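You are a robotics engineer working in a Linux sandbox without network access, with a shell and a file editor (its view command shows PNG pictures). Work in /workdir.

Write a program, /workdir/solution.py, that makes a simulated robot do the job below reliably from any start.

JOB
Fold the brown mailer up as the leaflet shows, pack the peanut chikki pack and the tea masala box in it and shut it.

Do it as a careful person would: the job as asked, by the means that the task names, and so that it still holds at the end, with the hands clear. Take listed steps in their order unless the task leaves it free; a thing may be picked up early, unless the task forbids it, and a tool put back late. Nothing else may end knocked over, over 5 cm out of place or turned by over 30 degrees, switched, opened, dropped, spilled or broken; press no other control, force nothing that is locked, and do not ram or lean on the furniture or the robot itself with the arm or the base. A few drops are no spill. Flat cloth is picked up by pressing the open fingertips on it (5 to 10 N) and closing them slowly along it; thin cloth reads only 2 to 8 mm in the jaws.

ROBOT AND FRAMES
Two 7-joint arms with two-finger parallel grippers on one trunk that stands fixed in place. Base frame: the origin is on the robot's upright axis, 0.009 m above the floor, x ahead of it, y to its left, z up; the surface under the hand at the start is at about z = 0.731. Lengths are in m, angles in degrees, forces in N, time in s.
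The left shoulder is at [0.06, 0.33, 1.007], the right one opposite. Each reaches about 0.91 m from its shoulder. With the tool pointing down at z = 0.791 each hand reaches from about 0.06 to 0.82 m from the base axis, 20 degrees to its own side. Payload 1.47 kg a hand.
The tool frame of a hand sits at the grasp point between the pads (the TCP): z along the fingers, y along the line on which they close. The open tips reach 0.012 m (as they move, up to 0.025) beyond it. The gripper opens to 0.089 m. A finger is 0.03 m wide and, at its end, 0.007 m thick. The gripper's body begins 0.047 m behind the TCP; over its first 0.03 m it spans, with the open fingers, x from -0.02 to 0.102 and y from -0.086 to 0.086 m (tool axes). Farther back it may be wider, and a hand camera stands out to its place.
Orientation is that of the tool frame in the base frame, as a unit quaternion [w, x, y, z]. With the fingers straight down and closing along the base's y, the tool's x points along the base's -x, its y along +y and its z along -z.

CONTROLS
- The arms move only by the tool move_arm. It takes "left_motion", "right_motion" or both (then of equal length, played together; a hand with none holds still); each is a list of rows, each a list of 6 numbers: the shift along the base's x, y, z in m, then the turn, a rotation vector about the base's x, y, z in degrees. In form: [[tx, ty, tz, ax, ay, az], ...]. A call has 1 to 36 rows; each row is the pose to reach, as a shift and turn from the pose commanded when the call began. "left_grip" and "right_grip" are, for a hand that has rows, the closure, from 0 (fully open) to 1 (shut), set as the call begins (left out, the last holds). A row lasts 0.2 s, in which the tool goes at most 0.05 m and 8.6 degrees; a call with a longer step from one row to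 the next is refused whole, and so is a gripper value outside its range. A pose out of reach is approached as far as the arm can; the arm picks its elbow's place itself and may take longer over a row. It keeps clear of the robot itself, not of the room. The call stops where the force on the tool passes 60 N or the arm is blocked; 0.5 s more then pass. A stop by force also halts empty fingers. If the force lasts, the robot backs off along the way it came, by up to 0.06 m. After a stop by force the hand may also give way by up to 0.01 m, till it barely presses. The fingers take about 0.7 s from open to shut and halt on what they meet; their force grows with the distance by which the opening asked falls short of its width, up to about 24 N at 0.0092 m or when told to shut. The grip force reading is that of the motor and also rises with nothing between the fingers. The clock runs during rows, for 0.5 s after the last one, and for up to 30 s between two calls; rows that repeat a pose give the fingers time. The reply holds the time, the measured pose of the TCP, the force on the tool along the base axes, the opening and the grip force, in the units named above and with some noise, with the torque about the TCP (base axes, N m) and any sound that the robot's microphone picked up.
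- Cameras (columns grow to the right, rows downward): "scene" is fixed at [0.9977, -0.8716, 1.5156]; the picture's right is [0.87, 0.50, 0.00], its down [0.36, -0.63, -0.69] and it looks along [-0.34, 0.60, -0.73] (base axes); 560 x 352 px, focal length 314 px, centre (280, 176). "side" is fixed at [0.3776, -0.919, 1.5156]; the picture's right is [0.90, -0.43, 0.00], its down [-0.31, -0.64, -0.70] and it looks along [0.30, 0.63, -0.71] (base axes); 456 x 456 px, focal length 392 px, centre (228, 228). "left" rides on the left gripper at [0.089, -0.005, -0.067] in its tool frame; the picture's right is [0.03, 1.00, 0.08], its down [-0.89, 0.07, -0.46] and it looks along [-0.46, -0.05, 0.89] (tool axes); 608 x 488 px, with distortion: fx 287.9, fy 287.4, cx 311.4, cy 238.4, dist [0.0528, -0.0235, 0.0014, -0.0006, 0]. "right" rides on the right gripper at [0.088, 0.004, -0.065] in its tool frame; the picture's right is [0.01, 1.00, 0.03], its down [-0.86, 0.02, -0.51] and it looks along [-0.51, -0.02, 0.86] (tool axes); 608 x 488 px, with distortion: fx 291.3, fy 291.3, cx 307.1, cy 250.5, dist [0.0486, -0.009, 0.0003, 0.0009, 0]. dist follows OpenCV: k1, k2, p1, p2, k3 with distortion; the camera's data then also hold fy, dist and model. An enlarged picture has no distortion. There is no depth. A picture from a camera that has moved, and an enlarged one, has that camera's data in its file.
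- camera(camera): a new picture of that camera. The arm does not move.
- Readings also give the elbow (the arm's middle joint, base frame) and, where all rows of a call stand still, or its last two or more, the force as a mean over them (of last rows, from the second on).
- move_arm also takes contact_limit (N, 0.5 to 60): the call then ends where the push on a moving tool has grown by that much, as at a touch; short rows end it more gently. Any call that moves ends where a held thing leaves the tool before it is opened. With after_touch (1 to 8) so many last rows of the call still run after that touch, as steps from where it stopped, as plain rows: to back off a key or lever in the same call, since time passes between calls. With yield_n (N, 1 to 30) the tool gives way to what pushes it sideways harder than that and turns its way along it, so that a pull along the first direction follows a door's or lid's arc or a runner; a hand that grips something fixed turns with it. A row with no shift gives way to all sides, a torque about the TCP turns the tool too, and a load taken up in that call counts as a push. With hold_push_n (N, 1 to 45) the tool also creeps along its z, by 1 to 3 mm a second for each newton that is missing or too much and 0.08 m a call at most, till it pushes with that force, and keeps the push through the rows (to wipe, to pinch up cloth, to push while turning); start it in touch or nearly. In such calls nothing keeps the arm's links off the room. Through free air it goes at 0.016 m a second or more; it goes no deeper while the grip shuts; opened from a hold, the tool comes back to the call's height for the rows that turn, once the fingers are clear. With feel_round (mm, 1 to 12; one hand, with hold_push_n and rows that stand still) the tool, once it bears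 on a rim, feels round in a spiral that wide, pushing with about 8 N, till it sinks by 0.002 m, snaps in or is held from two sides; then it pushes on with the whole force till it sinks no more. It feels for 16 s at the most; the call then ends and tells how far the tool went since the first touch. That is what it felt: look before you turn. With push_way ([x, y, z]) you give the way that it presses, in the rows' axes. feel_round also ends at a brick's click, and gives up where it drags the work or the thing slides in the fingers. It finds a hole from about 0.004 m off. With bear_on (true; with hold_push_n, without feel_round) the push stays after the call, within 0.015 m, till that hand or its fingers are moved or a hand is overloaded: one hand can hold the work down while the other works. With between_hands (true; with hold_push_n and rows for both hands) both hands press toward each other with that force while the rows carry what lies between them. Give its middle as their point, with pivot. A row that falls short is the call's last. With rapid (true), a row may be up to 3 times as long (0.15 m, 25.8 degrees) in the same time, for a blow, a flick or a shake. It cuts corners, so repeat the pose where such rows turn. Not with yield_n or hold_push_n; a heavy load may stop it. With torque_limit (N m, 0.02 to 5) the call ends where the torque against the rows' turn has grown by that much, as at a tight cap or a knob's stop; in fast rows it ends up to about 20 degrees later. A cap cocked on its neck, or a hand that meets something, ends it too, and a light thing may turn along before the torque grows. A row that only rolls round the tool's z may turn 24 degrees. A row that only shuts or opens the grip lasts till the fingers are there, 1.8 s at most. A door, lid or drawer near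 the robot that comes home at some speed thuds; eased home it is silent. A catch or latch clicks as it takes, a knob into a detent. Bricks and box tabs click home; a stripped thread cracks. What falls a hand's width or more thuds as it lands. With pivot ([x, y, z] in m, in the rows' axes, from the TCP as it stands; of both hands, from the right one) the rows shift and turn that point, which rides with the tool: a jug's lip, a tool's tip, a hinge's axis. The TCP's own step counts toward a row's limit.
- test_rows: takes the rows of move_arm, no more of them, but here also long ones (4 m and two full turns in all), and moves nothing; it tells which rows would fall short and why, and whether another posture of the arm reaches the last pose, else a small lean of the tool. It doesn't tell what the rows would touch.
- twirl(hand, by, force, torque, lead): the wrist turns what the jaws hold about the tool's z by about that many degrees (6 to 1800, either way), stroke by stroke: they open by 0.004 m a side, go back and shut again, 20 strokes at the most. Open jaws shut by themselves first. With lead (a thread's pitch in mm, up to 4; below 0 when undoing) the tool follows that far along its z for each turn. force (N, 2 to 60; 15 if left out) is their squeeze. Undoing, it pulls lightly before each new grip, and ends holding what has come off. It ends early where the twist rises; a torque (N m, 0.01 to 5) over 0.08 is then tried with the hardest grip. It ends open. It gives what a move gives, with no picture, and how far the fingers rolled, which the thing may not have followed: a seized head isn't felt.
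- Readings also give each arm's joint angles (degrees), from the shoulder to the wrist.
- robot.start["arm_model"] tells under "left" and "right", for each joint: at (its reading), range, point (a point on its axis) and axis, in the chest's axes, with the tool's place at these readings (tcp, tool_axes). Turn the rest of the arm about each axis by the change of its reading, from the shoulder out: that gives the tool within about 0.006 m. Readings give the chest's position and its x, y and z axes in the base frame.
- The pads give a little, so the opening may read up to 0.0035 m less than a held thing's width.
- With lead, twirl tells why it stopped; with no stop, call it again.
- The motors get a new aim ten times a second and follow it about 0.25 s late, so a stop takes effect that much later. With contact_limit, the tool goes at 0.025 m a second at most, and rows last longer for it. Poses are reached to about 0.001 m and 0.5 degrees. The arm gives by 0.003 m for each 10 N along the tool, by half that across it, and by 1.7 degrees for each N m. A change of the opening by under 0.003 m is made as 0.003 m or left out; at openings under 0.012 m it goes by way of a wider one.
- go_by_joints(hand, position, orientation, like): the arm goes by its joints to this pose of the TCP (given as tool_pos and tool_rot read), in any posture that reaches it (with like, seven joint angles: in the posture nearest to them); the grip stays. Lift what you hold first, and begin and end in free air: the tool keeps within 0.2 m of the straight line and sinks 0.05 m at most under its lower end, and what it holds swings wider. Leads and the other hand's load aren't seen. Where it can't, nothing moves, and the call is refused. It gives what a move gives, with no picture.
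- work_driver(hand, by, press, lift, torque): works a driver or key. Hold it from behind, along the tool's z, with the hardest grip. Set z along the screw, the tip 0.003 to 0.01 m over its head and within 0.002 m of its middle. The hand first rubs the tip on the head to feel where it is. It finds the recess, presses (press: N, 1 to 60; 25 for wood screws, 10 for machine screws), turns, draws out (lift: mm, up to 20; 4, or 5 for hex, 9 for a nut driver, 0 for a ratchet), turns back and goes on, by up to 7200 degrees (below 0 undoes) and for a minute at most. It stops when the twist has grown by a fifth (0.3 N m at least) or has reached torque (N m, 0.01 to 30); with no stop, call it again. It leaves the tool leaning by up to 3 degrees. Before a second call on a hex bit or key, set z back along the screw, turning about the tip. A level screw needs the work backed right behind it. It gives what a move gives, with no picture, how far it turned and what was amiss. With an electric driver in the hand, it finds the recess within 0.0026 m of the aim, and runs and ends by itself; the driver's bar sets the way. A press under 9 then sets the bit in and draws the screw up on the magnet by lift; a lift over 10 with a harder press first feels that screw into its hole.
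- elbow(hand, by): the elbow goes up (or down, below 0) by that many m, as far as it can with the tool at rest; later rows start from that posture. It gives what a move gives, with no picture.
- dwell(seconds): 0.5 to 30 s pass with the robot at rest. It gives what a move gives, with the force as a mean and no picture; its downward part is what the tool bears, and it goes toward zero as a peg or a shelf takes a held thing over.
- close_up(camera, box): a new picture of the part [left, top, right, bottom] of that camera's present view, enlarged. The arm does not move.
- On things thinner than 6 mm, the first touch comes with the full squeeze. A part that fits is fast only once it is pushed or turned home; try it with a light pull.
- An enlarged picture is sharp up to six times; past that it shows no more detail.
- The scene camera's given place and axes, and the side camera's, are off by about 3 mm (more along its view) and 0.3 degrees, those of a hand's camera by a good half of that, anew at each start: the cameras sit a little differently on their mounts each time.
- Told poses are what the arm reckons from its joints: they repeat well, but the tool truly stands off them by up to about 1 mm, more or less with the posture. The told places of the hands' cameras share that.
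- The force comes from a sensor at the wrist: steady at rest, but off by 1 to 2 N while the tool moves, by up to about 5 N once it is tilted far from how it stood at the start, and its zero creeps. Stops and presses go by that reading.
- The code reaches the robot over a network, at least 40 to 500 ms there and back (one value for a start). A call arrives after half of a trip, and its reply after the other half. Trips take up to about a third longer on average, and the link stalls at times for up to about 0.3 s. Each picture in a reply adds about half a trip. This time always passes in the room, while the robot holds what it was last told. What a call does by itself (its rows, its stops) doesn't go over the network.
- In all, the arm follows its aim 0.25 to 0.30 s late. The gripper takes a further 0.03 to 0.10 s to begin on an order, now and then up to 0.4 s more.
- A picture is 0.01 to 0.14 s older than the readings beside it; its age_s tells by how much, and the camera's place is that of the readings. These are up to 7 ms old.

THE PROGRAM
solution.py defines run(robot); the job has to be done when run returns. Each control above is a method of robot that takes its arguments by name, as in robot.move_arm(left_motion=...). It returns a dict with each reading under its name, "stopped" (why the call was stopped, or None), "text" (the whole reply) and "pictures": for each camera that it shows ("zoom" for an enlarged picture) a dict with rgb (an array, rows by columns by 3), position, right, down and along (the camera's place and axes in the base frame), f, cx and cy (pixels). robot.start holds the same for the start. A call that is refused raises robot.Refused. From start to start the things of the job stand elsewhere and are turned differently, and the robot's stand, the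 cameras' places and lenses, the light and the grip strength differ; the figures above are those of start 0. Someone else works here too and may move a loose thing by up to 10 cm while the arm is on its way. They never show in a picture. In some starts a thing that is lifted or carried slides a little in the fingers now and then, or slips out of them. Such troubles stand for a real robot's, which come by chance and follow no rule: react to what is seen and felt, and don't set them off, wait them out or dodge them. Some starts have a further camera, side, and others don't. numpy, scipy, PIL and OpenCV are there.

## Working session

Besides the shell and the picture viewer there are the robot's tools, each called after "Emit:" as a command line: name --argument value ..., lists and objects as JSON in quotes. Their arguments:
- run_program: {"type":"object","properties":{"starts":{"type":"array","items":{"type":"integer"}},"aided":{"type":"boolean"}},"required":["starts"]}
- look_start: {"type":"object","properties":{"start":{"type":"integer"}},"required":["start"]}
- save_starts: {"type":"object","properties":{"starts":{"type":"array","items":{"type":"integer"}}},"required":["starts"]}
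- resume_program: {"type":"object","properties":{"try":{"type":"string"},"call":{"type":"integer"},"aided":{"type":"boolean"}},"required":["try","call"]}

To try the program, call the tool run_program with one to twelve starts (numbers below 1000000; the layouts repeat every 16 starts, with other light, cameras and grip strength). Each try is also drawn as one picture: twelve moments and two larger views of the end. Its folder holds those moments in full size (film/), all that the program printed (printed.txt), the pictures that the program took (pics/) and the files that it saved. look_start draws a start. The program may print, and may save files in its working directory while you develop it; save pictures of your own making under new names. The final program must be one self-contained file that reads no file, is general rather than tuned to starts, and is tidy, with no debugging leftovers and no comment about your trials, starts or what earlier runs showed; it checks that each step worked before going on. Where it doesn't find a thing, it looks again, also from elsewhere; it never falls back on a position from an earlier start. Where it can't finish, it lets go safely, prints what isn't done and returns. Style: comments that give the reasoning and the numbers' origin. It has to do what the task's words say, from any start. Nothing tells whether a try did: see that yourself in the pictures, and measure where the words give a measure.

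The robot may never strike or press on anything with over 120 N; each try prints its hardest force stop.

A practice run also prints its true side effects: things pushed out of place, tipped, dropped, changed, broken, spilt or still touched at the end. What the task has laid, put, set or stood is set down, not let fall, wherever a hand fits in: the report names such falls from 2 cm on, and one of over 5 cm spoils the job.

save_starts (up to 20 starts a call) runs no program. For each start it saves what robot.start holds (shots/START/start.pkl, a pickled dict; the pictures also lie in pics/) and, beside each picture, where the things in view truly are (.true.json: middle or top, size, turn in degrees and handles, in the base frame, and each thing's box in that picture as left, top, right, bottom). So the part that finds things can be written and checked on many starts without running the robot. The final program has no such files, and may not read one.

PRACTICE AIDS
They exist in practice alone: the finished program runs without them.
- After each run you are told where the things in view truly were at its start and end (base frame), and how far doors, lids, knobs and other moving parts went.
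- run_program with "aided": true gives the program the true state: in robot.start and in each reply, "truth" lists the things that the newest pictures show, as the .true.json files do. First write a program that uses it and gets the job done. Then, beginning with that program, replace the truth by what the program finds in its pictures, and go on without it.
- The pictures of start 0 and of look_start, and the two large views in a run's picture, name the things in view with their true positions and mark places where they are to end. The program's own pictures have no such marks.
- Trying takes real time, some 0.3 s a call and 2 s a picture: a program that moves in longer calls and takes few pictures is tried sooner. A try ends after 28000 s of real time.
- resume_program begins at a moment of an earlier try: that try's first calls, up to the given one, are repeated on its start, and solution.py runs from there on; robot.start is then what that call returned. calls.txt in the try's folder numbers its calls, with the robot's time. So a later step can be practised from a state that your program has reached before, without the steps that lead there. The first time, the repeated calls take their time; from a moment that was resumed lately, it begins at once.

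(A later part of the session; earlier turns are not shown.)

View /workdir/dev/a.png

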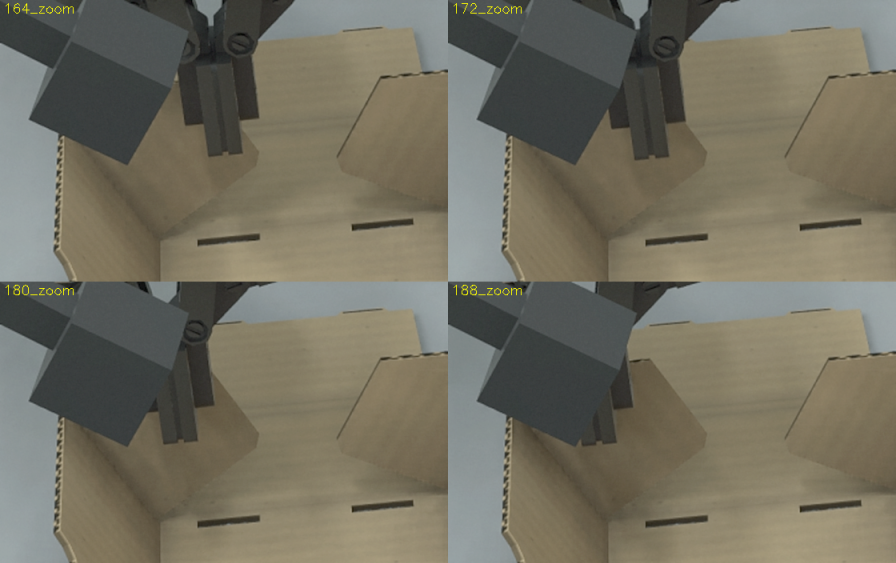

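```bash
cd /workdir; ls dev; cat dev/p1_core.py
```

```text
a.png
all.sh
all_left.png
all_right.png
all_scene.png
all_side.png
armmodel.py
blank.png
exp.py
exp2.py
exp3.py
lay.py
lib0.py
loc.py
log.sh
mk.sh
p1_core.py
p3_job.py
p3_overbend_draft.txt
shim.py
sim.py
tools.py
z.py
from contextlib import contextmanager

import cv2
import numpy as np
from scipy.optimize import least_squares
from scipy.spatial.transform import Rotation

U, V, W = np.eye(3)


class Failed(Exception):
    """A step that could not be made to work."""


def sin(degrees):
    return np.sin(np.radians(degrees))


def cos(degrees):
    return np.cos(np.radians(degrees))


def heading(degrees):
    return np.array([cos(degrees), sin(degrees), 0.0])


def turn(axis, degrees):
    return cv2.Rodrigues(np.asarray(axis, float) * np.radians(degrees))[0]


def turn_between(start, end):
    """Rotation vector, in degrees, that takes one orientation to another."""
    return Rotation.from_matrix(end @ start.T).as_rotvec(degrees=True)


def between(*keys, every=8.0):
    """The key rows with rows filled in, so that no number changes by more than `every`."""
    keys = np.array(keys, float)
    rows = [keys[0]]
    for a, b in zip(keys, keys[1:]):
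        rows += list(np.linspace(a, b, int(np.ceil(np.abs(b - a).max() / every)) + 1)[1:])
    return rows


# ---------------------------------------------------------------- the blank

CARD = 3.0


def rectangle(u0, u1, v0, v1):
    return [(u0, v0), (u1, v0), (u1, v1), (u0, v1)]


def blank_panels():
    """name: (parent, a point of the crease, the crease's axis, outline), all on the flat blank."""
    panels = {
        'base': (None, None, None, rectangle(-54, 54, -93, 93)),
        'front wall': ('base', (-54, 0), V, [(-54, -90), (-54, 90), (-117, 90), (-117, 11), (-109, 8), (-106, 0),
                                             (-109, -8), (-117, -11), (-117, -90)]),
        'back wall': ('base', (54, 0), -V, rectangle(54, 117, -90, 90)),
        'lid': ('back wall', (117, 0), -V, rectangle(117, 221, -81, 81)),
        'lid flap': ('lid', (221, 0), -V, [(221, -77), (260, -77), (272, -71), (278, -58), (278, 58), (272, 71),
                                           (260, 77), (221, 77)]),
    }
    ear = [(57, 90), (114.5, 90), (113, 115), (99.5, 139.5), (61, 139.5), (57, 135.5)]
    wing = [(119.5, 81), (215, 81), (197, 136), (163, 136), (144, 123), (128, 106), (121, 92)]
    for side, s in (('left ', 1), ('right ', -1)):
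        for name, parent, crease, outline in (
                ('front ear', 'front wall', 90, [(-u, v) for u, v in ear]),
                ('back ear', 'back wall', 90, ear),
                ('outer wall', 'base', 93, rectangle(-55.5, 55.5, 93, 156)),
                ('wall top', side + 'outer wall', 156, rectangle(-51.5, 51.5, 156, 163.3)),
                ('inner wall', side + 'wall top', 163.3, [(-51, 163.3), (51, 163.3), (48, 223.5), (-48, 223.5)]),
                ('lid wing', 'lid', 81, wing)):
            panels[side + name] = (parent, (0, s * crease), s * U, [(u, s * v) for u, v in outline])
    return panels


PANELS = blank_panels()


def panel_place(name, folds):
    """(shift, rotation) that take a panel's flat (u, v, 0) to its mid-plane with the creases at `folds`."""
    parent, crease, axis, _ = PANELS[name]
    if parent is None:
        return W * CARD / 2, np.eye(3)
    shift, rotation = panel_place(parent, folds)
    folded = rotation @ turn(axis, folds.get(name, 0.0))
    return shift + (rotation - folded) @ (*crease, 0.0), folded


class Mailer:
    """What is known of the mailer: its frame in the robot's, and the angle of each crease."""

    def __init__(self):
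        self.origin = np.zeros(3)
        self.yaw = 0.0
        self.folds = {name: 0.0 for name in PANELS if name != 'base'}

    @property
    def axes(self):
        return turn(W, self.yaw)


# ---------------------------------------------------------------- the hands

WIDEST = 88.9
STANDBY = np.array([-130.0, 260.0, 230.0])


def tool(camera, front=0.0, out=0.0):
    """Fingers down with the hand's camera toward the heading `camera`; then the hand leans to the front and outward."""
    return turn(U, -out) @ turn(V, -front) @ turn(W, camera) @ np.diag([1.0, -1.0, -1.0])


def tip_z(opening):
    """How far the tips reach past the TCP: they swing on 55 mm links, from 12 mm when open to 25 mm when shut."""
    return np.sqrt(55.0 ** 2 - (opening / 2 - 9.0) ** 2) - 30.0


def put(point, rotation, local):
    """The pose that brings the tool's point `local` to `point`."""
    return np.asarray(point, float) - rotation @ local, rotation


def moved(pose, by):
    return pose[0] + np.asarray(by, float), pose[1]


def tips_at(point, rotation, opening=0.0):
    return put(point, rotation, (0.0, 0.0, tip_z(opening)))


def tip_on(point, normal, rotation, opening=0.0, fingers=(-1, 1)):
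    """The pose in which those fingers' tips just touch a face at `point`, from the side of its normal."""
    corners = np.array([(s * x, finger * (opening / 2 + y), tip_z(opening) - back)
                        for x, y, back in ((12, 0, 0), (12, 6, 0), (15, 0, 3), (15, 6, 3), (5, 13, 9))
                        for s in (-1, 1) for finger in fingers])
    middle = np.array([0.0, np.mean(fingers) * (opening / 2 + 3), tip_z(opening)])
    standoff = ((middle - corners) @ rotation.T @ normal).max()
    return put(point + standoff * normal, rotation, middle)


def behind(panel, spot, folds, rotation, opening=0.0, fingers=(-1, 1)):
    """The pose with the tips on a panel's outer face, at the place `spot` of the flat blank."""
    shift, axes = panel_place(panel, folds)
    return tip_on(shift + axes @ (*spot, -CARD / 2), -axes[:, 2], rotation, opening, fingers)


def pinching(panel, spot, folds, flat, swivel):
    """The pose with the shut tips on a panel at `spot`. On the flat blank the tool would stand at `flat`, turned by `swivel`."""
    shift, axes = panel_place(panel, folds)
    return tips_at(shift + axes @ (*spot, 0.0), axes @ turn(W, swivel) @ flat)


def upright(rotation):
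    """The orientation without its lean."""
    return Rotation.align_vectors([-W], [rotation[:, 2]])[0].as_matrix() @ rotation


def in_rows(poses, step):
    """The way from the first pose through the others, cut into rows that the robot takes (8.6 degrees at most)."""
    rows = []
    for (start, start_rotation), (end, end_rotation) in zip(poses, poses[1:]):
        twist = turn_between(start_rotation, end_rotation)
        count = int(np.ceil(max(np.linalg.norm(end - start) / step, np.linalg.norm(twist) / 8.2, 1.0)))
        rows += [(start + (end - start) * k / count, turn(twist, k / count) @ start_rotation) for k in range(1, count + 1)]
    return rows


class Arm:
    """The kinematics of one arm, from the robot's own model of it."""

    def __init__(self, model, chest):
        self.at = np.array(model['at'])
        self.low, self.high = np.array(model['range']).T
        self.points = np.array(model['point']) * 1000 + chest
        self.axes = np.array(model['axis']) / np.linalg.norm(model['axis'], axis=1)[:, None]
        self.tcp = np.array(model['tcp']) * 1000 + chest
        self.tool = Rotation.from_matrix(np.array(model['tool_axes']).T).as_matrix()

    def forward(self, joints):
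        """The TCP's position and orientation, and their Jacobians."""
        shift, rotation, points, axes = np.zeros(3), np.eye(3), [], []
        for point, axis, angle in zip(self.points, self.axes, joints - self.at):
            points.append(shift + rotation @ point)
            axes.append(rotation @ axis)
            rotation = rotation @ turn(axis, angle)
            shift = points[-1] - rotation @ point
        tcp = shift + rotation @ self.tcp
        return tcp, rotation @ self.tool, np.cross(axes, tcp - points).T, np.transpose(axes)

    def solve(self, pose, joints):
        """The joints nearest to those given that reach a pose, and by how many mm they miss it."""
        lever = 300.0  # mm that weigh as much as a radian
        for _ in range(40):
            position, rotation, linear, angular = self.forward(joints)
            error = np.r_[(pose[0] - position) / lever, np.radians(turn_between(rotation, pose[1]))]
            if np.linalg.norm(error) * lever < 0.3:
                break
            jacobian = np.vstack([linear / lever, angular])
            step = jacobian.T @ np.linalg.solve(jacobian @ jacobian.T + 1e-3 * np.eye(6), error)
            joints = np.clip(joints + np.degrees(step) * min(1, 0.3 / np.abs(step).max()), self.low, self.high)
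        return joints, np.linalg.norm(error) * lever


class Hand:
    """One hand, driven in the mailer's frame. The right one sees that frame mirrored, so each stroke
    is written once, for the left hand and the left half of the blank."""

    def __init__(self, robot, mailer, name):
        self.robot, self.mailer, self.name = robot, mailer, name
        self.side = 1 if name == 'left' else -1
        self.mirror = np.diag([1.0, self.side, 1.0])
        self.arm = Arm(robot.start['arm_model'][name], np.array(robot.start['chest position']) * 1000)
        self.reply = robot.start
        self.target = self.measured()
        self.zero = np.zeros(3)

    def reading(self, what):
        return np.array(self.reply[f'{self.name}_{what}'], float)

    def measured(self):
        return self.reading('tool_pos') * 1000, Rotation.from_quat(np.roll(self.reading('tool_rot'), -1)).as_matrix()

    @property
    def axes(self):
        return self.mailer.axes @ self.mirror

    def to_base(self, pose):
        return self.mailer.origin + self.axes @ pose[0], self.axes @ pose[1] @ self.mirror

    def from_base(self, pose):
        return self.axes.T @ (pose[0] - self.mailer.origin), self.axes.T @ pose[1] @ self.mirror

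    @property
    def aim(self):
        return self.from_base(self.target)

    @property
    def pose(self):
        return self.from_base(self.measured())

    @property
    def opening(self):
        return float(self.reading('opening')) * 1000

    @property
    def force(self):
        """The force on the tool since the last tare."""
        return self.axes.T @ (self.reading('ft_force') - self.zero)

    def tare(self):
        self.zero = self.reading('ft_force')

    def go(self, *poses, grip=None, step=40.0, settle=0, **options):
        """Move through the poses, `step` mm a row at most, with the jaws going to `grip` mm.
        `settle` rows at the end stand still, which gives a mean force. Tells whether the move was stopped."""
        rows = in_rows([self.target, *map(self.to_base, poses)], step)
        rows += rows[-1:] * settle
        if grip is not None:
            options[self.name + '_grip'] = float(np.clip(1 - grip / WIDEST, 0, 1))
        for first in range(0, len(rows), 36):
            part, (start, start_rotation) = rows[first:first + 36], self.target
            options[self.name + '_motion'] = [np.r_[(position - start) / 1000, turn_between(start_rotation, rotation)].tolist()
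                                              for position, rotation in part]
            self.reply = self.robot.move_arm(**options)
            self.target = part[-1]
            if self.reply['stopped'] or 'out of reach' in self.reply['text']:
                self.target = self.measured()
            if self.reply['stopped']:
                return True
        return False

    def shift(self, by, **options):
        position, rotation = self.aim
        return self.go((position + by, rotation), **options)

    def give(self):
        """mm that the tips give way per newton: the joint servos' stiffness (N m/rad) and the wrist's own."""
        _, rotation, linear, _ = self.arm.forward(self.reading('joint angles'))
        servos = linear @ np.diag(1e-3 / np.array([1330, 1330, 880, 880, 880, 700, 700])) @ linear.T
        return self.axes.T @ (servos + rotation @ np.diag([0.17, 0.17, 0.33]) @ rotation.T) @ self.axes

    def bear(self, force, within):
        """Lean on what lies ahead till it pushes back with `force`. False if nothing does within so many mm."""
        size, start = np.linalg.norm(force), self.pose[0]
        for _ in range(12):
            missing = force - self.force
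            if abs(missing @ force) / size < 0.8 + 0.1 * size:
                return True
            if np.linalg.norm(self.pose[0] - start) > within:
                break
            self.shift(-0.9 * self.give() @ missing, step=4, settle=2)
        return False

    def let_up(self):
        """Take the load off the way it was put on, so that nothing is dragged."""
        self.shift(self.give() @ self.force, step=5)

    def room(self, joints, rows):
        """Degrees left to the nearest joint stop while the arm follows the rows; below 0 if it cannot.
        A joint that has to race (35 degrees a row), as near a straight wrist, counts like a stop."""
        least = 25.0
        for pose in rows:
            before = joints
            joints, miss = self.arm.solve(self.to_base(pose), before)
            least = min(least, *(joints - self.arm.low), *(self.arm.high - joints), 35 - np.abs(joints - before).max(),
                        -miss if miss > 1 else least)
            if least < -30:
                break
        return least

    def swing_for(self, poses):
        """Go to the standby place by the joints, in a posture from which the poses can be followed.
        The wrist cannot roll right round, so both ways round and several elbow swings are tried."""
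        standby = STANDBY, upright(poses[0][1])
        position, rotation = self.to_base(standby)
        poses = in_rows([standby, *poses], 50)
        reach = position - self.arm.points[0]
        inward = -self.side * np.degrees(np.arctan2(reach[1], reach[0]))
        postures = []
        for swing in (0, 35, -35, 70, -70):
            for roll in (-110, 0, 110):
                joints, miss = self.arm.solve((position, rotation), np.array([inward - swing, 0, swing, 110, 0, 80, roll]))
                if miss < 1:
                    postures.append((self.room(joints, poses) - 0.1 * abs(swing), joints.tolist()))
            if postures and max(postures)[0] > 15:
                break
        self.dbg = max(postures)
        self.reply = self.robot.go_by_joints(
            hand=self.name, position=(position / 1000).tolist(), like=max(postures)[1],
            orientation=np.roll(Rotation.from_matrix(rotation).as_quat(), 1).tolist())
        self.target = self.measured() if self.reply['stopped'] else (position, rotation)

    def enter(self, way_in, work=(), grip=0.0):
        """From standby along `way_in`, in a posture that also suits the poses of the `work` to come."""
        self.swing_for([*way_in, *work])
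        if self.go(*way_in, grip=grip, settle=2):
            raise Failed(f'the {self.name} hand ran into something')
        self.tare()

    def leave(self, *way_out):
        """Along `way_out` to the standby place."""
        self.go(*way_out, (STANDBY, upright((way_out[-1] if way_out else self.aim)[1])))
```

```bash
cd /workdir; cat dev/p3_job.py; cat dev/exp.py; cat dev/shim.py; cat dev/mk.sh
```

```text
# ---------------------------------------------------------------- holding the blank

@contextmanager
def holding(hand, way_in, grip, force):
    """The hand presses down at the end of `way_in` while the other one works."""
    hand.enter(way_in, grip=grip)
    force = min(force, 21 / hand.give()[2, 2])
    if not (hand.bear(3 * W, within=12) and hand.bear(force * W, within=6)):
        raise Failed('the mailer could not be held down')
    yield
    hand.let_up()
    hand.leave(*way_in[::-1])


def holding_at(hand, u, v, grip, opening=0):
    return holding(hand, [tip_on(np.array([u, v, w]), W, grip, opening) for w in (100, 6)], opening, 38)


# ---------------------------------------------------------------- folding

def crease(hand, poses, **options):
    """Bend a crease past its goal and hold it there: the card takes some seconds to set."""
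    hand.go(*poses, **options)
    hand.robot.dwell(seconds=4)
    SPY('top')


def prise(hand, panel, edge, camera, push, spring, then=(), roll=0.0):
    """Crease a flap that lies flat on the table: a pad squeezes against its free edge and lifts it by friction."""
    out, opening = heading(camera + 90), 75.0
    grip = turn(heading(camera), -5.5) @ turn(out, -roll) @ tool(camera)

    def edge_at(angle):
        shift, axes = panel_place(panel, {panel: angle})
        return shift + axes @ (*edge, 0.0), axes

    beside = tip_on(np.array([*edge, 0.0]) + 7 * out, W, grip, opening, [-1])
    hand.enter([moved(beside, 70 * W), moved(beside, 2 * W)], then, grip=opening)
    down = 3 * W if hand.bear(3 * W, within=3) else 0 * W
    hand.shift(-3 * out, step=3, settle=2)
    if not hand.bear(push * out + down, within=8):
        raise Failed(f'the edge of the {panel} was not felt')
    start, give = hand.aim[0] + hand.give() @ hand.force - edge_at(0)[0], hand.give()
    arc = []
    for angle in (2, *range(5, 56, 5)):
        point, axes = edge_at(angle)
        arc.append((start + point - give @ axes @ (push * out - spring * min(1, angle / 10) * W), grip))
    hand.go(*arc, settle=2)
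    lifted = hand.force[2] < 0 or hand.force @ out > 1
    return lifted


def by_the_wing(start, end):
    return [pinching('left lid wing', (176, 106), {'back wall': wall, 'left lid wing': 45}, tool(0, 0, 90), 0)
            for wall, in between([start], [end])]


def by_the_flap(start, end, v=77):
    poses = []
    for wall, in between([start], [end]):
        shift, axes = panel_place('lid flap', {'back wall': wall})
        poses.append(put(shift + axes @ (232, v, -CARD / 2), tool(15 - 0.7 * wall, 28 - 0.14 * wall, 52), (-15.5, -40, tip_z(80) - 24)))
    return poses


def take_wing(hand):
    arc = by_the_wing(0, 55)
    under = [tip_on(np.array([176, v, 2.0]), W, arc[0][1], 60, [-1]) for v in (140, 116)]
    prise(hand, 'left lid wing', (188, 136), 0, 6, 1.7, under + arc + by_the_flap(12, 133), roll=10)
    hand.go(moved(hand.aim, (0, 35, 0)), moved(under[0], (0, 10, 15)), *under, grip=60, step=15)
    hand.go(arc[0], grip=0, step=5, settle=3)


def raise_back_wall(hand):
    hand.go(*by_the_wing(0, 55), *by_the_wing(55, 22), settle=2)
    hand.go(hand.aim, moved(hand.aim, (0, 45, 0)), *by_the_flap(12, 12, 150), by_the_flap(12, 12)[0], grip=80)
    crease(hand, by_the_flap(12, 133))
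    hand.leave(*by_the_flap(133, 55), *by_the_flap(55, 55, 160))


def behind_front_wall():
    under = [tip_on(np.array([u, 32, w]), W, tool(90, front), 60, [-1]) for u, w, front in ((-128, 40, 8), (-122, 2, 25), (-106, 2, 25))]
    return under + [behind('front wall', (-104, 32), {'front wall': wall}, tool(90, front, out), 60, [-1])
                    for wall, front, out in between((22, 25, 0), (60, 15, 12), (135, 6, 15))]


def prise_front_wall(hand):
    path = behind_front_wall()
    prise(hand, 'front wall', (-117, 32), 90, 10, 2.9, path)
    hand.go(*path[:2], grip=60, step=15)


def raise_front_wall(hand):
    path = behind_front_wall()
    crease(hand, path[2:], step=15)
    hand.leave(*path[:6:-1], moved(path[7], (-30, 0, 20)), moved(path[7], (-40, 0, 80)))


def fold_back_ear(hand):
    wall = hand.mailer.folds['back wall']

    def grip(round_, lean):
        return turn(V, 90 - wall) @ turn(W, round_) @ tool(0, out=lean)

    def hooked(ear, v):
        shift, axes = panel_place('left back ear', {'back wall': wall, 'left back ear': ear})
        return put(shift + axes @ (96, v, 0), grip(52, 55), (-15.5, 0, tip_z(0) - 20))

    path = [hooked(ear, v) for ear, v in between((-10, 155), (-10, 139), (45, 137))]
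    path += [behind('left back ear', (79, v), {'back wall': wall, 'left back ear': ear}, grip(round_, lean))
             for ear, v, round_, lean in between((55, 122, 52, 52), (95, 120, 60, 40), (160, 127, 80, 45))]
    hand.enter([moved(path[0], (-40, 50, 70)), path[0]], path)
    crease(hand, path, step=15)
    hand.leave(*path[:-13:-1], moved(path[-12], (0, 25, 0)), moved(path[-12], (-30, 60, 70)))


def fold_front_ear(hand):
    wall = hand.mailer.folds['front wall']
    path = [behind('left front ear', (-79, 126), {'front wall': wall, 'left front ear': ear}, tool(0, 90 - wall + front, 22))
            for ear, front in between((-20, 3), (90, 0), (163, -10))]
    hand.enter([moved(path[0], (-40, 20, 70)), path[0]], path)
    crease(hand, path, step=15)
    hand.leave(*path[:-13:-1], moved(path[-12], (0, 25, 0)), moved(path[-12], (-20, 40, 70)))


@contextmanager
def holding_ears(hand):
    walls = np.array([hand.mailer.folds['front wall'], hand.mailer.folds['back wall']])
    hinges, radius = np.array([-54, 54]), 64.0
    start = np.maximum(walls - 57, 7)  # the lean of the line from a wall's crease to the fingertip

    def on_ears(part):
        lean = start + part * (np.array([88, 87]) - walls)
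        u, w = hinges + (1, -1) * sin(lean) * radius, CARD / 2 + cos(lean) * radius
        opening = np.hypot(u[1] - u[0], w[1] - w[0]) - 11
        return tips_at((u.mean(), 90, w.mean()), tool(90, np.degrees(np.arctan2(w[1] - w[0], u[1] - u[0]))), opening), opening
    pose, opening = on_ears(0)
    hand.enter([moved(pose, (-50, 0, 50)), moved(pose, 4 * W)], grip=opening)
    hand.bear(3 * W, within=10)
    hand.bear(26 * W, within=8)
    sunk = hand.aim[0] - pose[0]
    for part in np.linspace(0, 1, 7)[1:]:
        pose, opening = on_ears(part)
        hand.go(moved(pose, sunk), grip=opening, step=3)
    yield
    hand.let_up()
    hand.leave(moved(pose, (-5, 0, 20)), moved(pose, (-50, 0, 60)))


def behind_side_wall(keys, opening, finger):
    return [behind('left inner wall', (0, 163.3 + along), {'left outer wall': outer, 'left wall top': fold / 2, 'left inner wall': fold / 2},
                   tool(0, front, out), opening, [finger]) for outer, fold, along, front, out in between(*keys)]


def raise_outer_wall(hand):
    under = [tip_on(np.array([0, v, w]), W, tool(0, 0, 45), 60, [-1]) for v, w in ((240, 17), (230, 2), (212, 2))]
    lift = behind_side_wall([(5, 38, 46, 10, 45), (25, 40, 40, 25, 45), (88, 40, 40, 25, 45), (88, 100, 40, 25, 35)], 60, -1)
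    prise(hand, 'left wall top', (0, 223.5), 0, 6, 1.7, under + lift)
    SPY('prised')
    hand.go(moved(hand.aim, (0, 35, 0)), *under, grip=60, step=15)
    SPY('under')
    crease(hand, lift, step=18)
    back = behind_side_wall([(88, 100, 40, 25, 35), (35, 35, 40, 25, 45)], 60, -1)
    hand.leave(*back, moved(back[-1], (0, 60, 50)))


def lock_inner_wall(hand):
    push = [put((0, v, w), tool(0, 30, 45), (0, 30, tip_z(55))) for v, w in ((190, 92), (95, 86), (58, 78))]
    hand.enter(push[:1], push, grip=55)
    hand.go(*push, step=15, settle=2)
    SPY('over')
    for fold in (100, 115, 130, 145, 160, 170, 180):
        folds = {'left outer wall': 90, 'left wall top': max(fold / 2, min(90, fold - 40)), 'left inner wall': min(fold / 2, max(fold - 90, 40))}
        shift, axes = panel_place('left inner wall', folds)
        inner = shift + axes @ (0, 163.3 + 36, -CARD / 2)
        out = (180 - fold) / 2
        opening = (94.5 - inner[1]) / cos(out)
        hand.go(put(inner, tool(0, 30, out), (0, opening / 2, tip_z(opening))), grip=opening, step=3, settle=2)
        SPY('roll %d' % fold)
    hand.go(hand.aim, grip=0, settle=3)
    SPY('shut')
    hand.go(hand.aim, grip=35)
    hand.leave(moved(hand.aim, (-20, 0, 70)))
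def run(robot):
    robot, mailer, near, far = begin(robot); T = lambda t: true_state(robot, mailer, ('scene', 'left', 'right'), tag=t)
    with holding_at(far, 145, 55, tool(0, 30, 10)): take_wing(near)
    with holding_at(far, -38, 55, tool(90, 38, 18)): raise_back_wall(near)
    with holding_at(far, 22, -20, tool(90, 8, 40)): prise_front_wall(near)
    with holding_at(far, 27, 35, tool(115, 0, 12)):
        raise_front_wall(near); T('front raised')
        fold_back_ear(near)
        fold_front_ear(near); T('ears')
    with holding_at(near, 0, 50, tool(90, 0, 12)):
        fold_back_ear(far)
        fold_front_ear(far); T('ears')
        raise_outer_wall(far); T('outer')
    with holding_ears(near): T('held'); lock_inner_wall(far)
    T('locked')
    with holding_at(far, 4, 35, tool(130, 10, 0)):
        raise_outer_wall(near); T('outer')
        lock_inner_wall(near)
    T('locked')


# ================================================================ dev shim
np.set_printoptions(precision=1, suppress=True, linewidth=200)
LOG = open('log.txt', 'w')
def log(*a): print(*a, file=LOG, flush=True)
def short(n): return ''.join(w[0] for w in n.split())
import sys
class Spy:
    def __init__(s, robot):
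        s.r = robot; s.Refused = robot.Refused; s.hands = {}; s.verbose = vars(robot).get("verbose", 1); s.start = dict(robot.start)
        if 'left_tool_pos' not in s.start: s.start.update(robot.dwell(seconds=.5))
        s.start.setdefault('arm_model', ARM_MODEL); s.start.setdefault('chest position', [0, 0, 1.007])
    def __getattr__(s, n): return getattr(s.r, n)
def _wrap(name):
    f = getattr(Hand, name)
    def g(self, *a, **k):
        r = f(self, *a, **k); fr = sys._getframe(1); names = []
        while fr and len(names) < 3: names.append(fr.f_code.co_name); fr = fr.f_back
        txt = [l[:260] for l in self.reply['text'].split('\n') if l and not l.startswith(('time_s', 'left_', 'right_', 'chest', 'left joints', 'right joints', 'stops so far'))]
        hits = ''
        if name == 'swing_for' and self.dbg[0] < 12: txt.append('poor reach %.0f %s' % (self.dbg[0], np.round(self.dbg[1])))
        if getattr(self.robot.r, 'local', 0) is True:
            hits = ' '.join('%s-%s:%.0f' % (*kk, v) for kk, v in self.robot.r.hits.items() if v > .2 and (kk[0][0] == self.name[0].upper() or kk[0][2:] not in ('finger', 'pad'))); self.robot.r.hits = {}
        if self.robot.verbose > 1 or txt or (self.robot.verbose and 'bear' not in names and 'let_up' not in names and (hits or names[0] not in ('enter', 'leave'))):
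            log('#%d' % self.robot.r._n, name if name != 'go' else '', '<'.join(n for n in names[:2] if n not in ('g', 'shift')), self.name[0], self.pose[0], 'F', self.force, 'o%.0f' % self.opening, txt or '', hits)
        return r
    setattr(Hand, name, g)
_wrap('go'); _wrap('swing_for')
CAMS = {}
def zoom(hand, P, half=110, camera='scene'):
    if getattr(hand.robot.r, 'local', 0) is True: return
    if camera not in CAMS: CAMS.update(hand.robot.camera(camera=camera)['pictures'])
    cam = CAMS[camera]; d = hand.to_base((np.array(P, float), np.eye(3)))[0] / 1000 - cam['position']; w = d @ cam['along']
    c = np.array([cam['cx'] + cam['f'] * (d @ cam['right']) / w, cam['cy'] + cam['f'] * (d @ cam['down']) / w]); H, Wd = cam['rgb'].shape[:2]
    r = half / 1000 * cam['f'] / w; rx = r * Wd / H
    hand.robot.close_up(camera=camera, box=[max(0, int(c[0] - rx)), max(0, int(c[1] - r)), min(Wd, int(c[0] + rx)), min(H, int(c[1] + r))])
def true_state(robot, mailer, cams=('scene',), tag='', take=True):
    th = {}
    for c in cams:
        rep = robot.camera(camera=c); CAMS.update(rep['pictures'])
        for t in rep['truth']: th[t['name'].replace('brown mailer ', '')] = t
    folds = dict(mailer.folds); folds.update({n: t['now'] for n, t in th.items() if n in folds})
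    a, b = [], []
    for n, t in th.items():
        if n in folds and PANELS[n][0] == 'base' or (n in folds and ('wall' in n or n in ('lid', 'lid flap')) and abs(folds[PANELS[n][0]]) < 1 and abs(folds.get(PANELS[PANELS[n][0]][0], 0)) < 1):
            a.append(PANELS[n][1]); b.append(t['pivot'])
    if 'brown mailer' in th: a.append((0, 0)); b.append(th['brown mailer']['centre'])
    origin, yaw = mailer.origin, mailer.yaw
    if len(a) > 1:
        b = np.array(b) * 1000; za = np.array(a, float) @ [1, 1j]; zb = b[:, :2] @ [1, 1j]
        q = ((zb - zb.mean()) * np.conj(za - za.mean())).sum(); q /= abs(q); o = zb.mean() - q * za.mean()
        origin, yaw = np.array([o.real, o.imag, mailer.origin[2] or b[:, 2].mean() - 1.5]), np.degrees(np.angle(q))
    log('  TRUTH', tag, '#%d' % robot.r._n, ' '.join('%s=%.0f' % (short(n), t['now']) for n, t in sorted(th.items()) if n in folds and abs(t['now']) > 1.5), '|', origin, '%.1f' % yaw)
    if take: mailer.origin, mailer.yaw, mailer.folds = origin, yaw, folds
    return th
def begin(robot, home=True):
    robot = Spy(robot); mailer = Mailer(); true_state(robot, mailer)
    global SPY; SPY = lambda t='', cams=('scene',): true_state(robot, mailer, cams, t, take=False)
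    L, R = Hand(robot, mailer, 'left'), Hand(robot, mailer, 'right')
    if home:
        for h in sorted((L, R), key=lambda h: -h.side * h.to_base((STANDBY, np.eye(3)))[0][1]): h.swing_for([(STANDBY, tool(90))])
    near, far = sorted((L, R), key=lambda h: np.linalg.norm(h.to_base((np.array([176, 136, 0]), np.eye(3)))[0] - h.arm.points[0]))
    return robot, mailer, near, far
cd /workdir; cat dev/p1_core.py $(ls dev/p2_eyes.py 2>/dev/null) dev/p3_job.py dev/shim.py dev/armmodel.py ${1:-dev/exp.py} > solution.py; python3 -m py_compile solution.py
```

```bash
cd /workdir; cat dev/exp2.py; echo ------; cat dev/exp3.py; cat dev/log.sh; cat dev/z.py; cat dev/all.sh
```

```text
def run(robot):
    robot, mailer, near, far = begin(robot); T = lambda t: true_state(robot, mailer, ('scene', 'left', 'right'), tag=t)
    with holding_at(far, 145, 55, tool(0, 30, 10)): take_wing(near)
    with holding_at(far, -38, 55, tool(90, 38, 18)): raise_back_wall(near); T('raised')
    with holding_at(far, 0, 190, tool(90, 0, 15), 72):
        set_back_wall(near, 165); T('set')
------
def run(robot):
    robot, mailer, near, far = begin(robot, False); T = lambda t: true_state(robot, mailer, ('scene', 'left', 'right'), tag=t); T('')
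    hand = near
    hand.enter([tips_at((-60, 90, 140), tool(90), 0)])
    for u in (-30, -38, -46, -56):
        hand.go(tips_at((u, 90, 70), tool(90), 0), settle=2); hand.tare()
        for w in (64, 61, 58, 54):
            hand.go(tips_at((u, 90, w), tool(90), 0), step=3, settle=2)
            if hand.force[2] > 7: break
        SPY(); zoom(hand, (-30, 90, 50), 50)
        hand.go(tips_at((u, 90, 70), tool(90), 0))
cd /workdir; d=$(ls -d runs/* | sort -t/ -k2 -n | tail -1); echo $d; cat $d/log.txt | cut -c1-${1:-400}; tail -5 $d/printed.txt | cut -c1-300; date
import sys; sys.path.insert(0,'/workdir/dev')
from tools import *
import argparse
ap=argparse.ArgumentParser(); ap.add_argument('-d',default=None); ap.add_argument('-p',default='*zoom'); ap.add_argument('-c',type=int,default=3); ap.add_argument('-s',type=float,default=1); ap.add_argument('-g',type=float,default=0.65); ap.add_argument('-n',default=':')
a=ap.parse_args(); os.chdir('/workdir')
d=glob.glob('runs/%03d_*'%int(a.d))[0] if a.d else last()
fs=sorted(sum([glob.glob(d+'/pics/'+p+'.png') for p in a.p.split(',')],[])) if a.p!='film' else sorted(glob.glob(d+'/film/*.png'))
print(len(fs)); fs=[fs[int(i)] for i in a.n.split(',')] if ':' not in a.n else eval('fs[%s]'%a.n)
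sheet(fs,min(a.c,len(fs)),scale=a.s,gamma=a.g)
# all.sh "starts" options... : local sim on several layouts, two at a time
cd /workdir; S=$1; shift
echo $S | tr ' ' '\n' | OMP_NUM_THREADS=1 OPENBLAS_NUM_THREADS=1 xargs -P2 -I{} sh -c "python3 dev/loc.py {} $* > /tmp/out{}.txt 2>&1"
for s in $S; do echo "== $s"; grep -E "${PAT:-.}" /tmp/out$s.txt; done
```

```bash
cd /workdir; cat dev/loc.py; wc dev/sim.py; ls runs; ls runs/018_start2; cat runs/018_start2/log.txt | cut -c1-200 | tail -40
```

```text
"run solution.py in my local sim: loc.py START [film t0 dt n az el] ; options k=v"
import sys,os; sys.path.insert(0,'/workdir/dev'); sys.path.insert(0,'/workdir'); os.makedirs('/tmp/loc%s'%sys.argv[1],exist_ok=True); os.chdir('/tmp/loc%s'%sys.argv[1])
import sim, solution, traceback
kw={a.split('=')[0]:eval(a.split('=')[1]) for a in sys.argv[2:] if '=' in a}; film=kw.pop('film',None); quiet=kw.pop('q',0); since=kw.pop('since',0)
v=kw.pop('v',1); sim.Robot.trace=kw.pop('trace',None); until=kw.pop('until',9999); sim.Robot.opt=kw.pop('opt',{}); r=sim.Robot(int(sys.argv[1]),**kw); r.verbose=v
if 1:
    mv=r.move_arm
    def move(**k):
        if r._n>=until: raise KeyboardInterrupt
        r.film=[r.d.time+film[2]*.5,film[2],str(r._n+1),*film[3:]] if film and film[0]<=r._n+1<=film[1] else None
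        return mv(**k)
    r.move_arm=move
try: solution.run(r)
except KeyboardInterrupt: pass
except Exception: traceback.print_exc(limit=-2)
for l in open('log.txt'):
    if l[0]=='#' and (int(l[1:].split()[0])<since or quiet and not any(x in l for x in ('reach','stopped','.knuckle','.body','.cam','.xbox','.stalk','.wrist','.fore','.upper'))): continue
    print(l.rstrip()[:230])
print('t',r.d.time)
if r.frames: r.frames=r.frames[:20]; r.sheet(4)
  201  1078 17101 dev/sim.py
002_start2
003_start2
004_start2
005_start2
006_start2
007_start2
008_start2
009_start2
010_start2
011_start2
012_start2
013_start2
014_start2
015_start2
016_start2
017_start2
018_start2
019_start2
020_start2
calls.txt
film
film.png
log.txt
pics
printed.txt
solution.py
#67  crease<fold_back_ear l [37.7 60.5 55.5] F [-0.7 -0.2  0.7] o0  
  TRUTH top #69 bw=61 fw=75 lbe=157 llw=26 | [559.1 117.9 749.5] -5.9
#73  crease<fold_front_ear l [-37.8  68.8  55.2] F [0.4 0.1 1. ] o0  
  TRUTH top #75 bw=61 fw=65 lbe=91 lfe=156 | [559.1 117.9 749.5] -5.9
  TRUTH ears #79 bw=61 fw=65 lbe=91 lfe=91 | [559.2 117.9 749.5] -6.0
#89  crease<fold_back_ear r [41.9 60.7 56.7] F [ 0.4 -0.2  0.6] o0  
  TRUTH top #91 bw=60 fw=65 lbe=91 lfe=91 rbe=160 | [558.6 117.3 749.5] -6.0
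#93 swing_for enter<fold_front_ear r [-129.8  259.9  230. ] F [ 0.4 -0.   0.2] o0 ['poor reach 9 [-50. -43.  64. 127.  39.  78.   9.]'] 
#95  crease<fold_front_ear r [-47.1  68.4  56.8] F [ 1.   0.4 -0.1] o0  
  TRUTH top #97 bw=60 fw=65 lbe=91 lfe=91 llw=26 rbe=94 rfe=163 | [558.6 117.2 749.5] -6.0
  TRUTH ears #101 bw=60 fw=64 lbe=91 lfe=91 llw=26 rbe=94 rfe=95 | [558.7 117.2 749.5] -6.0
#106  prise r [ -0.9 190.3  21.2] F [-0.3  1.6  3.4] o76  
#110  prise<raise_outer_wall r [ -1.9 157.7  75.8] F [1.2 3.8 2.4] o76  
  TRUTH prised #111 bw=60 fw=64 lbe=91 lfe=91 rbe=94 rfe=95 riw=34 rwt=25 | [558.6 117.4 749.5] -6.0
#112  raise_outer_wall<run r [ -0.5 203.5  41.6] F [-0.2  0.1 -0.1] o60  
  TRUTH under #113 bw=60 fw=64 lbe=91 lfe=91 llw=26 rbe=94 rfe=95 riw=13 rwt=7 | [558.6 117.4 749.5] -6.0
#114  crease<raise_outer_wall r [ -8.8  33.5 106.5] F [ 1.5 -0.3  2.4] o60  
  TRUTH top #116 bw=60 fw=64 lbe=91 lfe=91 rbe=108 rfe=110 riw=37 row=98 rwt=46 | [558.6 117.5 749.5] -5.9
  TRUTH outer #120 bw=60 fw=64 lbe=91 lfe=91 llw=26 rbe=94 rfe=95 row=54 | [558.8 117.4 749.5] -6.0
#121 swing_for enter<lock_inner_wall r [-130.6  259.9  229.5] F [ 0.1  0.1 -0.4] o60 ['poor reach 7 [-50. -44.  65. 127.  40.  79.  16.]'] 
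#123  lock_inner_wall<run r [-11.3  93.6  70.1] F [0.6 2.1 1.1] o55  
  TRUTH over #124 bw=59 fw=63 lbe=91 lfe=91 rbe=128 rfe=135 riw=25 row=105 rwt=39 | [558.8 117.5 749.5] -6.0
#125  lock_inner_wall<run r [-11.   84.8  60.9] F [0.  2.  2.6] o58  
  TRUTH roll 100 #126 bw=58 fw=61 lbe=91 lfe=91 rbe=142 rfe=148 riw=31 row=110 rwt=51 | [558.8 117.5 749.5] -6.0
#127  lock_inner_wall<run r [-11.6  82.7  58.1] F [-0.  -0.2  4.5] o50  
  TRUTH roll 115 #128 bw=55 fw=58 lbe=91 lfe=91 rbe=146 rfe=149 riw=34 row=112 rwt=71 | [558.8 117.5 749.5] -6.0
#129  lock_inner_wall<run r [-12.1  78.7  58.5] F [ 1.9 -4.9  7.3] o42  
  TRUTH roll 130 #130 bw=51 fw=55 lbe=91 lfe=91 rbe=149 rfe=153 riw=32 row=114 rwt=83 | [558.8 117.4 749.5] -6.0
#131  lock_inner_wall<run r [-12.8  74.1  62.2] F [  3.2 -11.8  12.6] o36  
  TRUTH roll 145 #132 bw=48 fw=54 lbe=91 lfe=91 rbe=150 rfe=155 riw=27 row=115 rwt=90 | [558.8 117.2 749.5] -6.0
#133  lock_inner_wall<run r [-12.9  70.4  64.8] F [  4.5 -18.2  15.7] o32  
  TRUTH roll 160 #134 bw=47 fw=52 lbe=91 lfe=91 rbe=150 rfe=155 riw=19 row=115 rwt=98 | [558.7 117.1 749.5] -6.1
#135  lock_inner_wall<run r [-13.3  69.1  66.6] F [  2.7 -19.5  18.1] o30  
  TRUTH roll 170 #136 bw=46 fw=52 lbe=91 lfe=91 rbe=150 rfe=155 riw=16 row=114 rwt=101 | [558.4 115.9 749.5] -6.1
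#137  lock_inner_wall<run r [-14.   68.9  68. ] F [  1.4 -20.6  19.5] o28  
  TRUTH roll 180 #138 bw=45 fw=52 lbe=91 lfe=91 rbe=151 rfe=157 riw=12 row=115 rwt=106 | [557.7 113.2 749.5] -6.1
#139  lock_inner_wall<run r [-14.   69.1  68. ] F [  1.1 -20.3  20. ] o28  
  TRUTH shut #140 bw=44 fw=51 lbe=91 lfe=91 rbe=151 rfe=157 riw=10 row=114 rwt=107 | [557.7 113.1 749.5] -6.1
#141  lock_inner_wall<run r [-13.5  74.8  67. ] F [ -1.8 -12.8  21.1] o38  
  TRUTH locked #145 bw=50 fw=59 lbe=91 lfe=91 llw=26 rbe=94 rfe=95 riw=19 | [557.4 113.  749.5] -6.4
```

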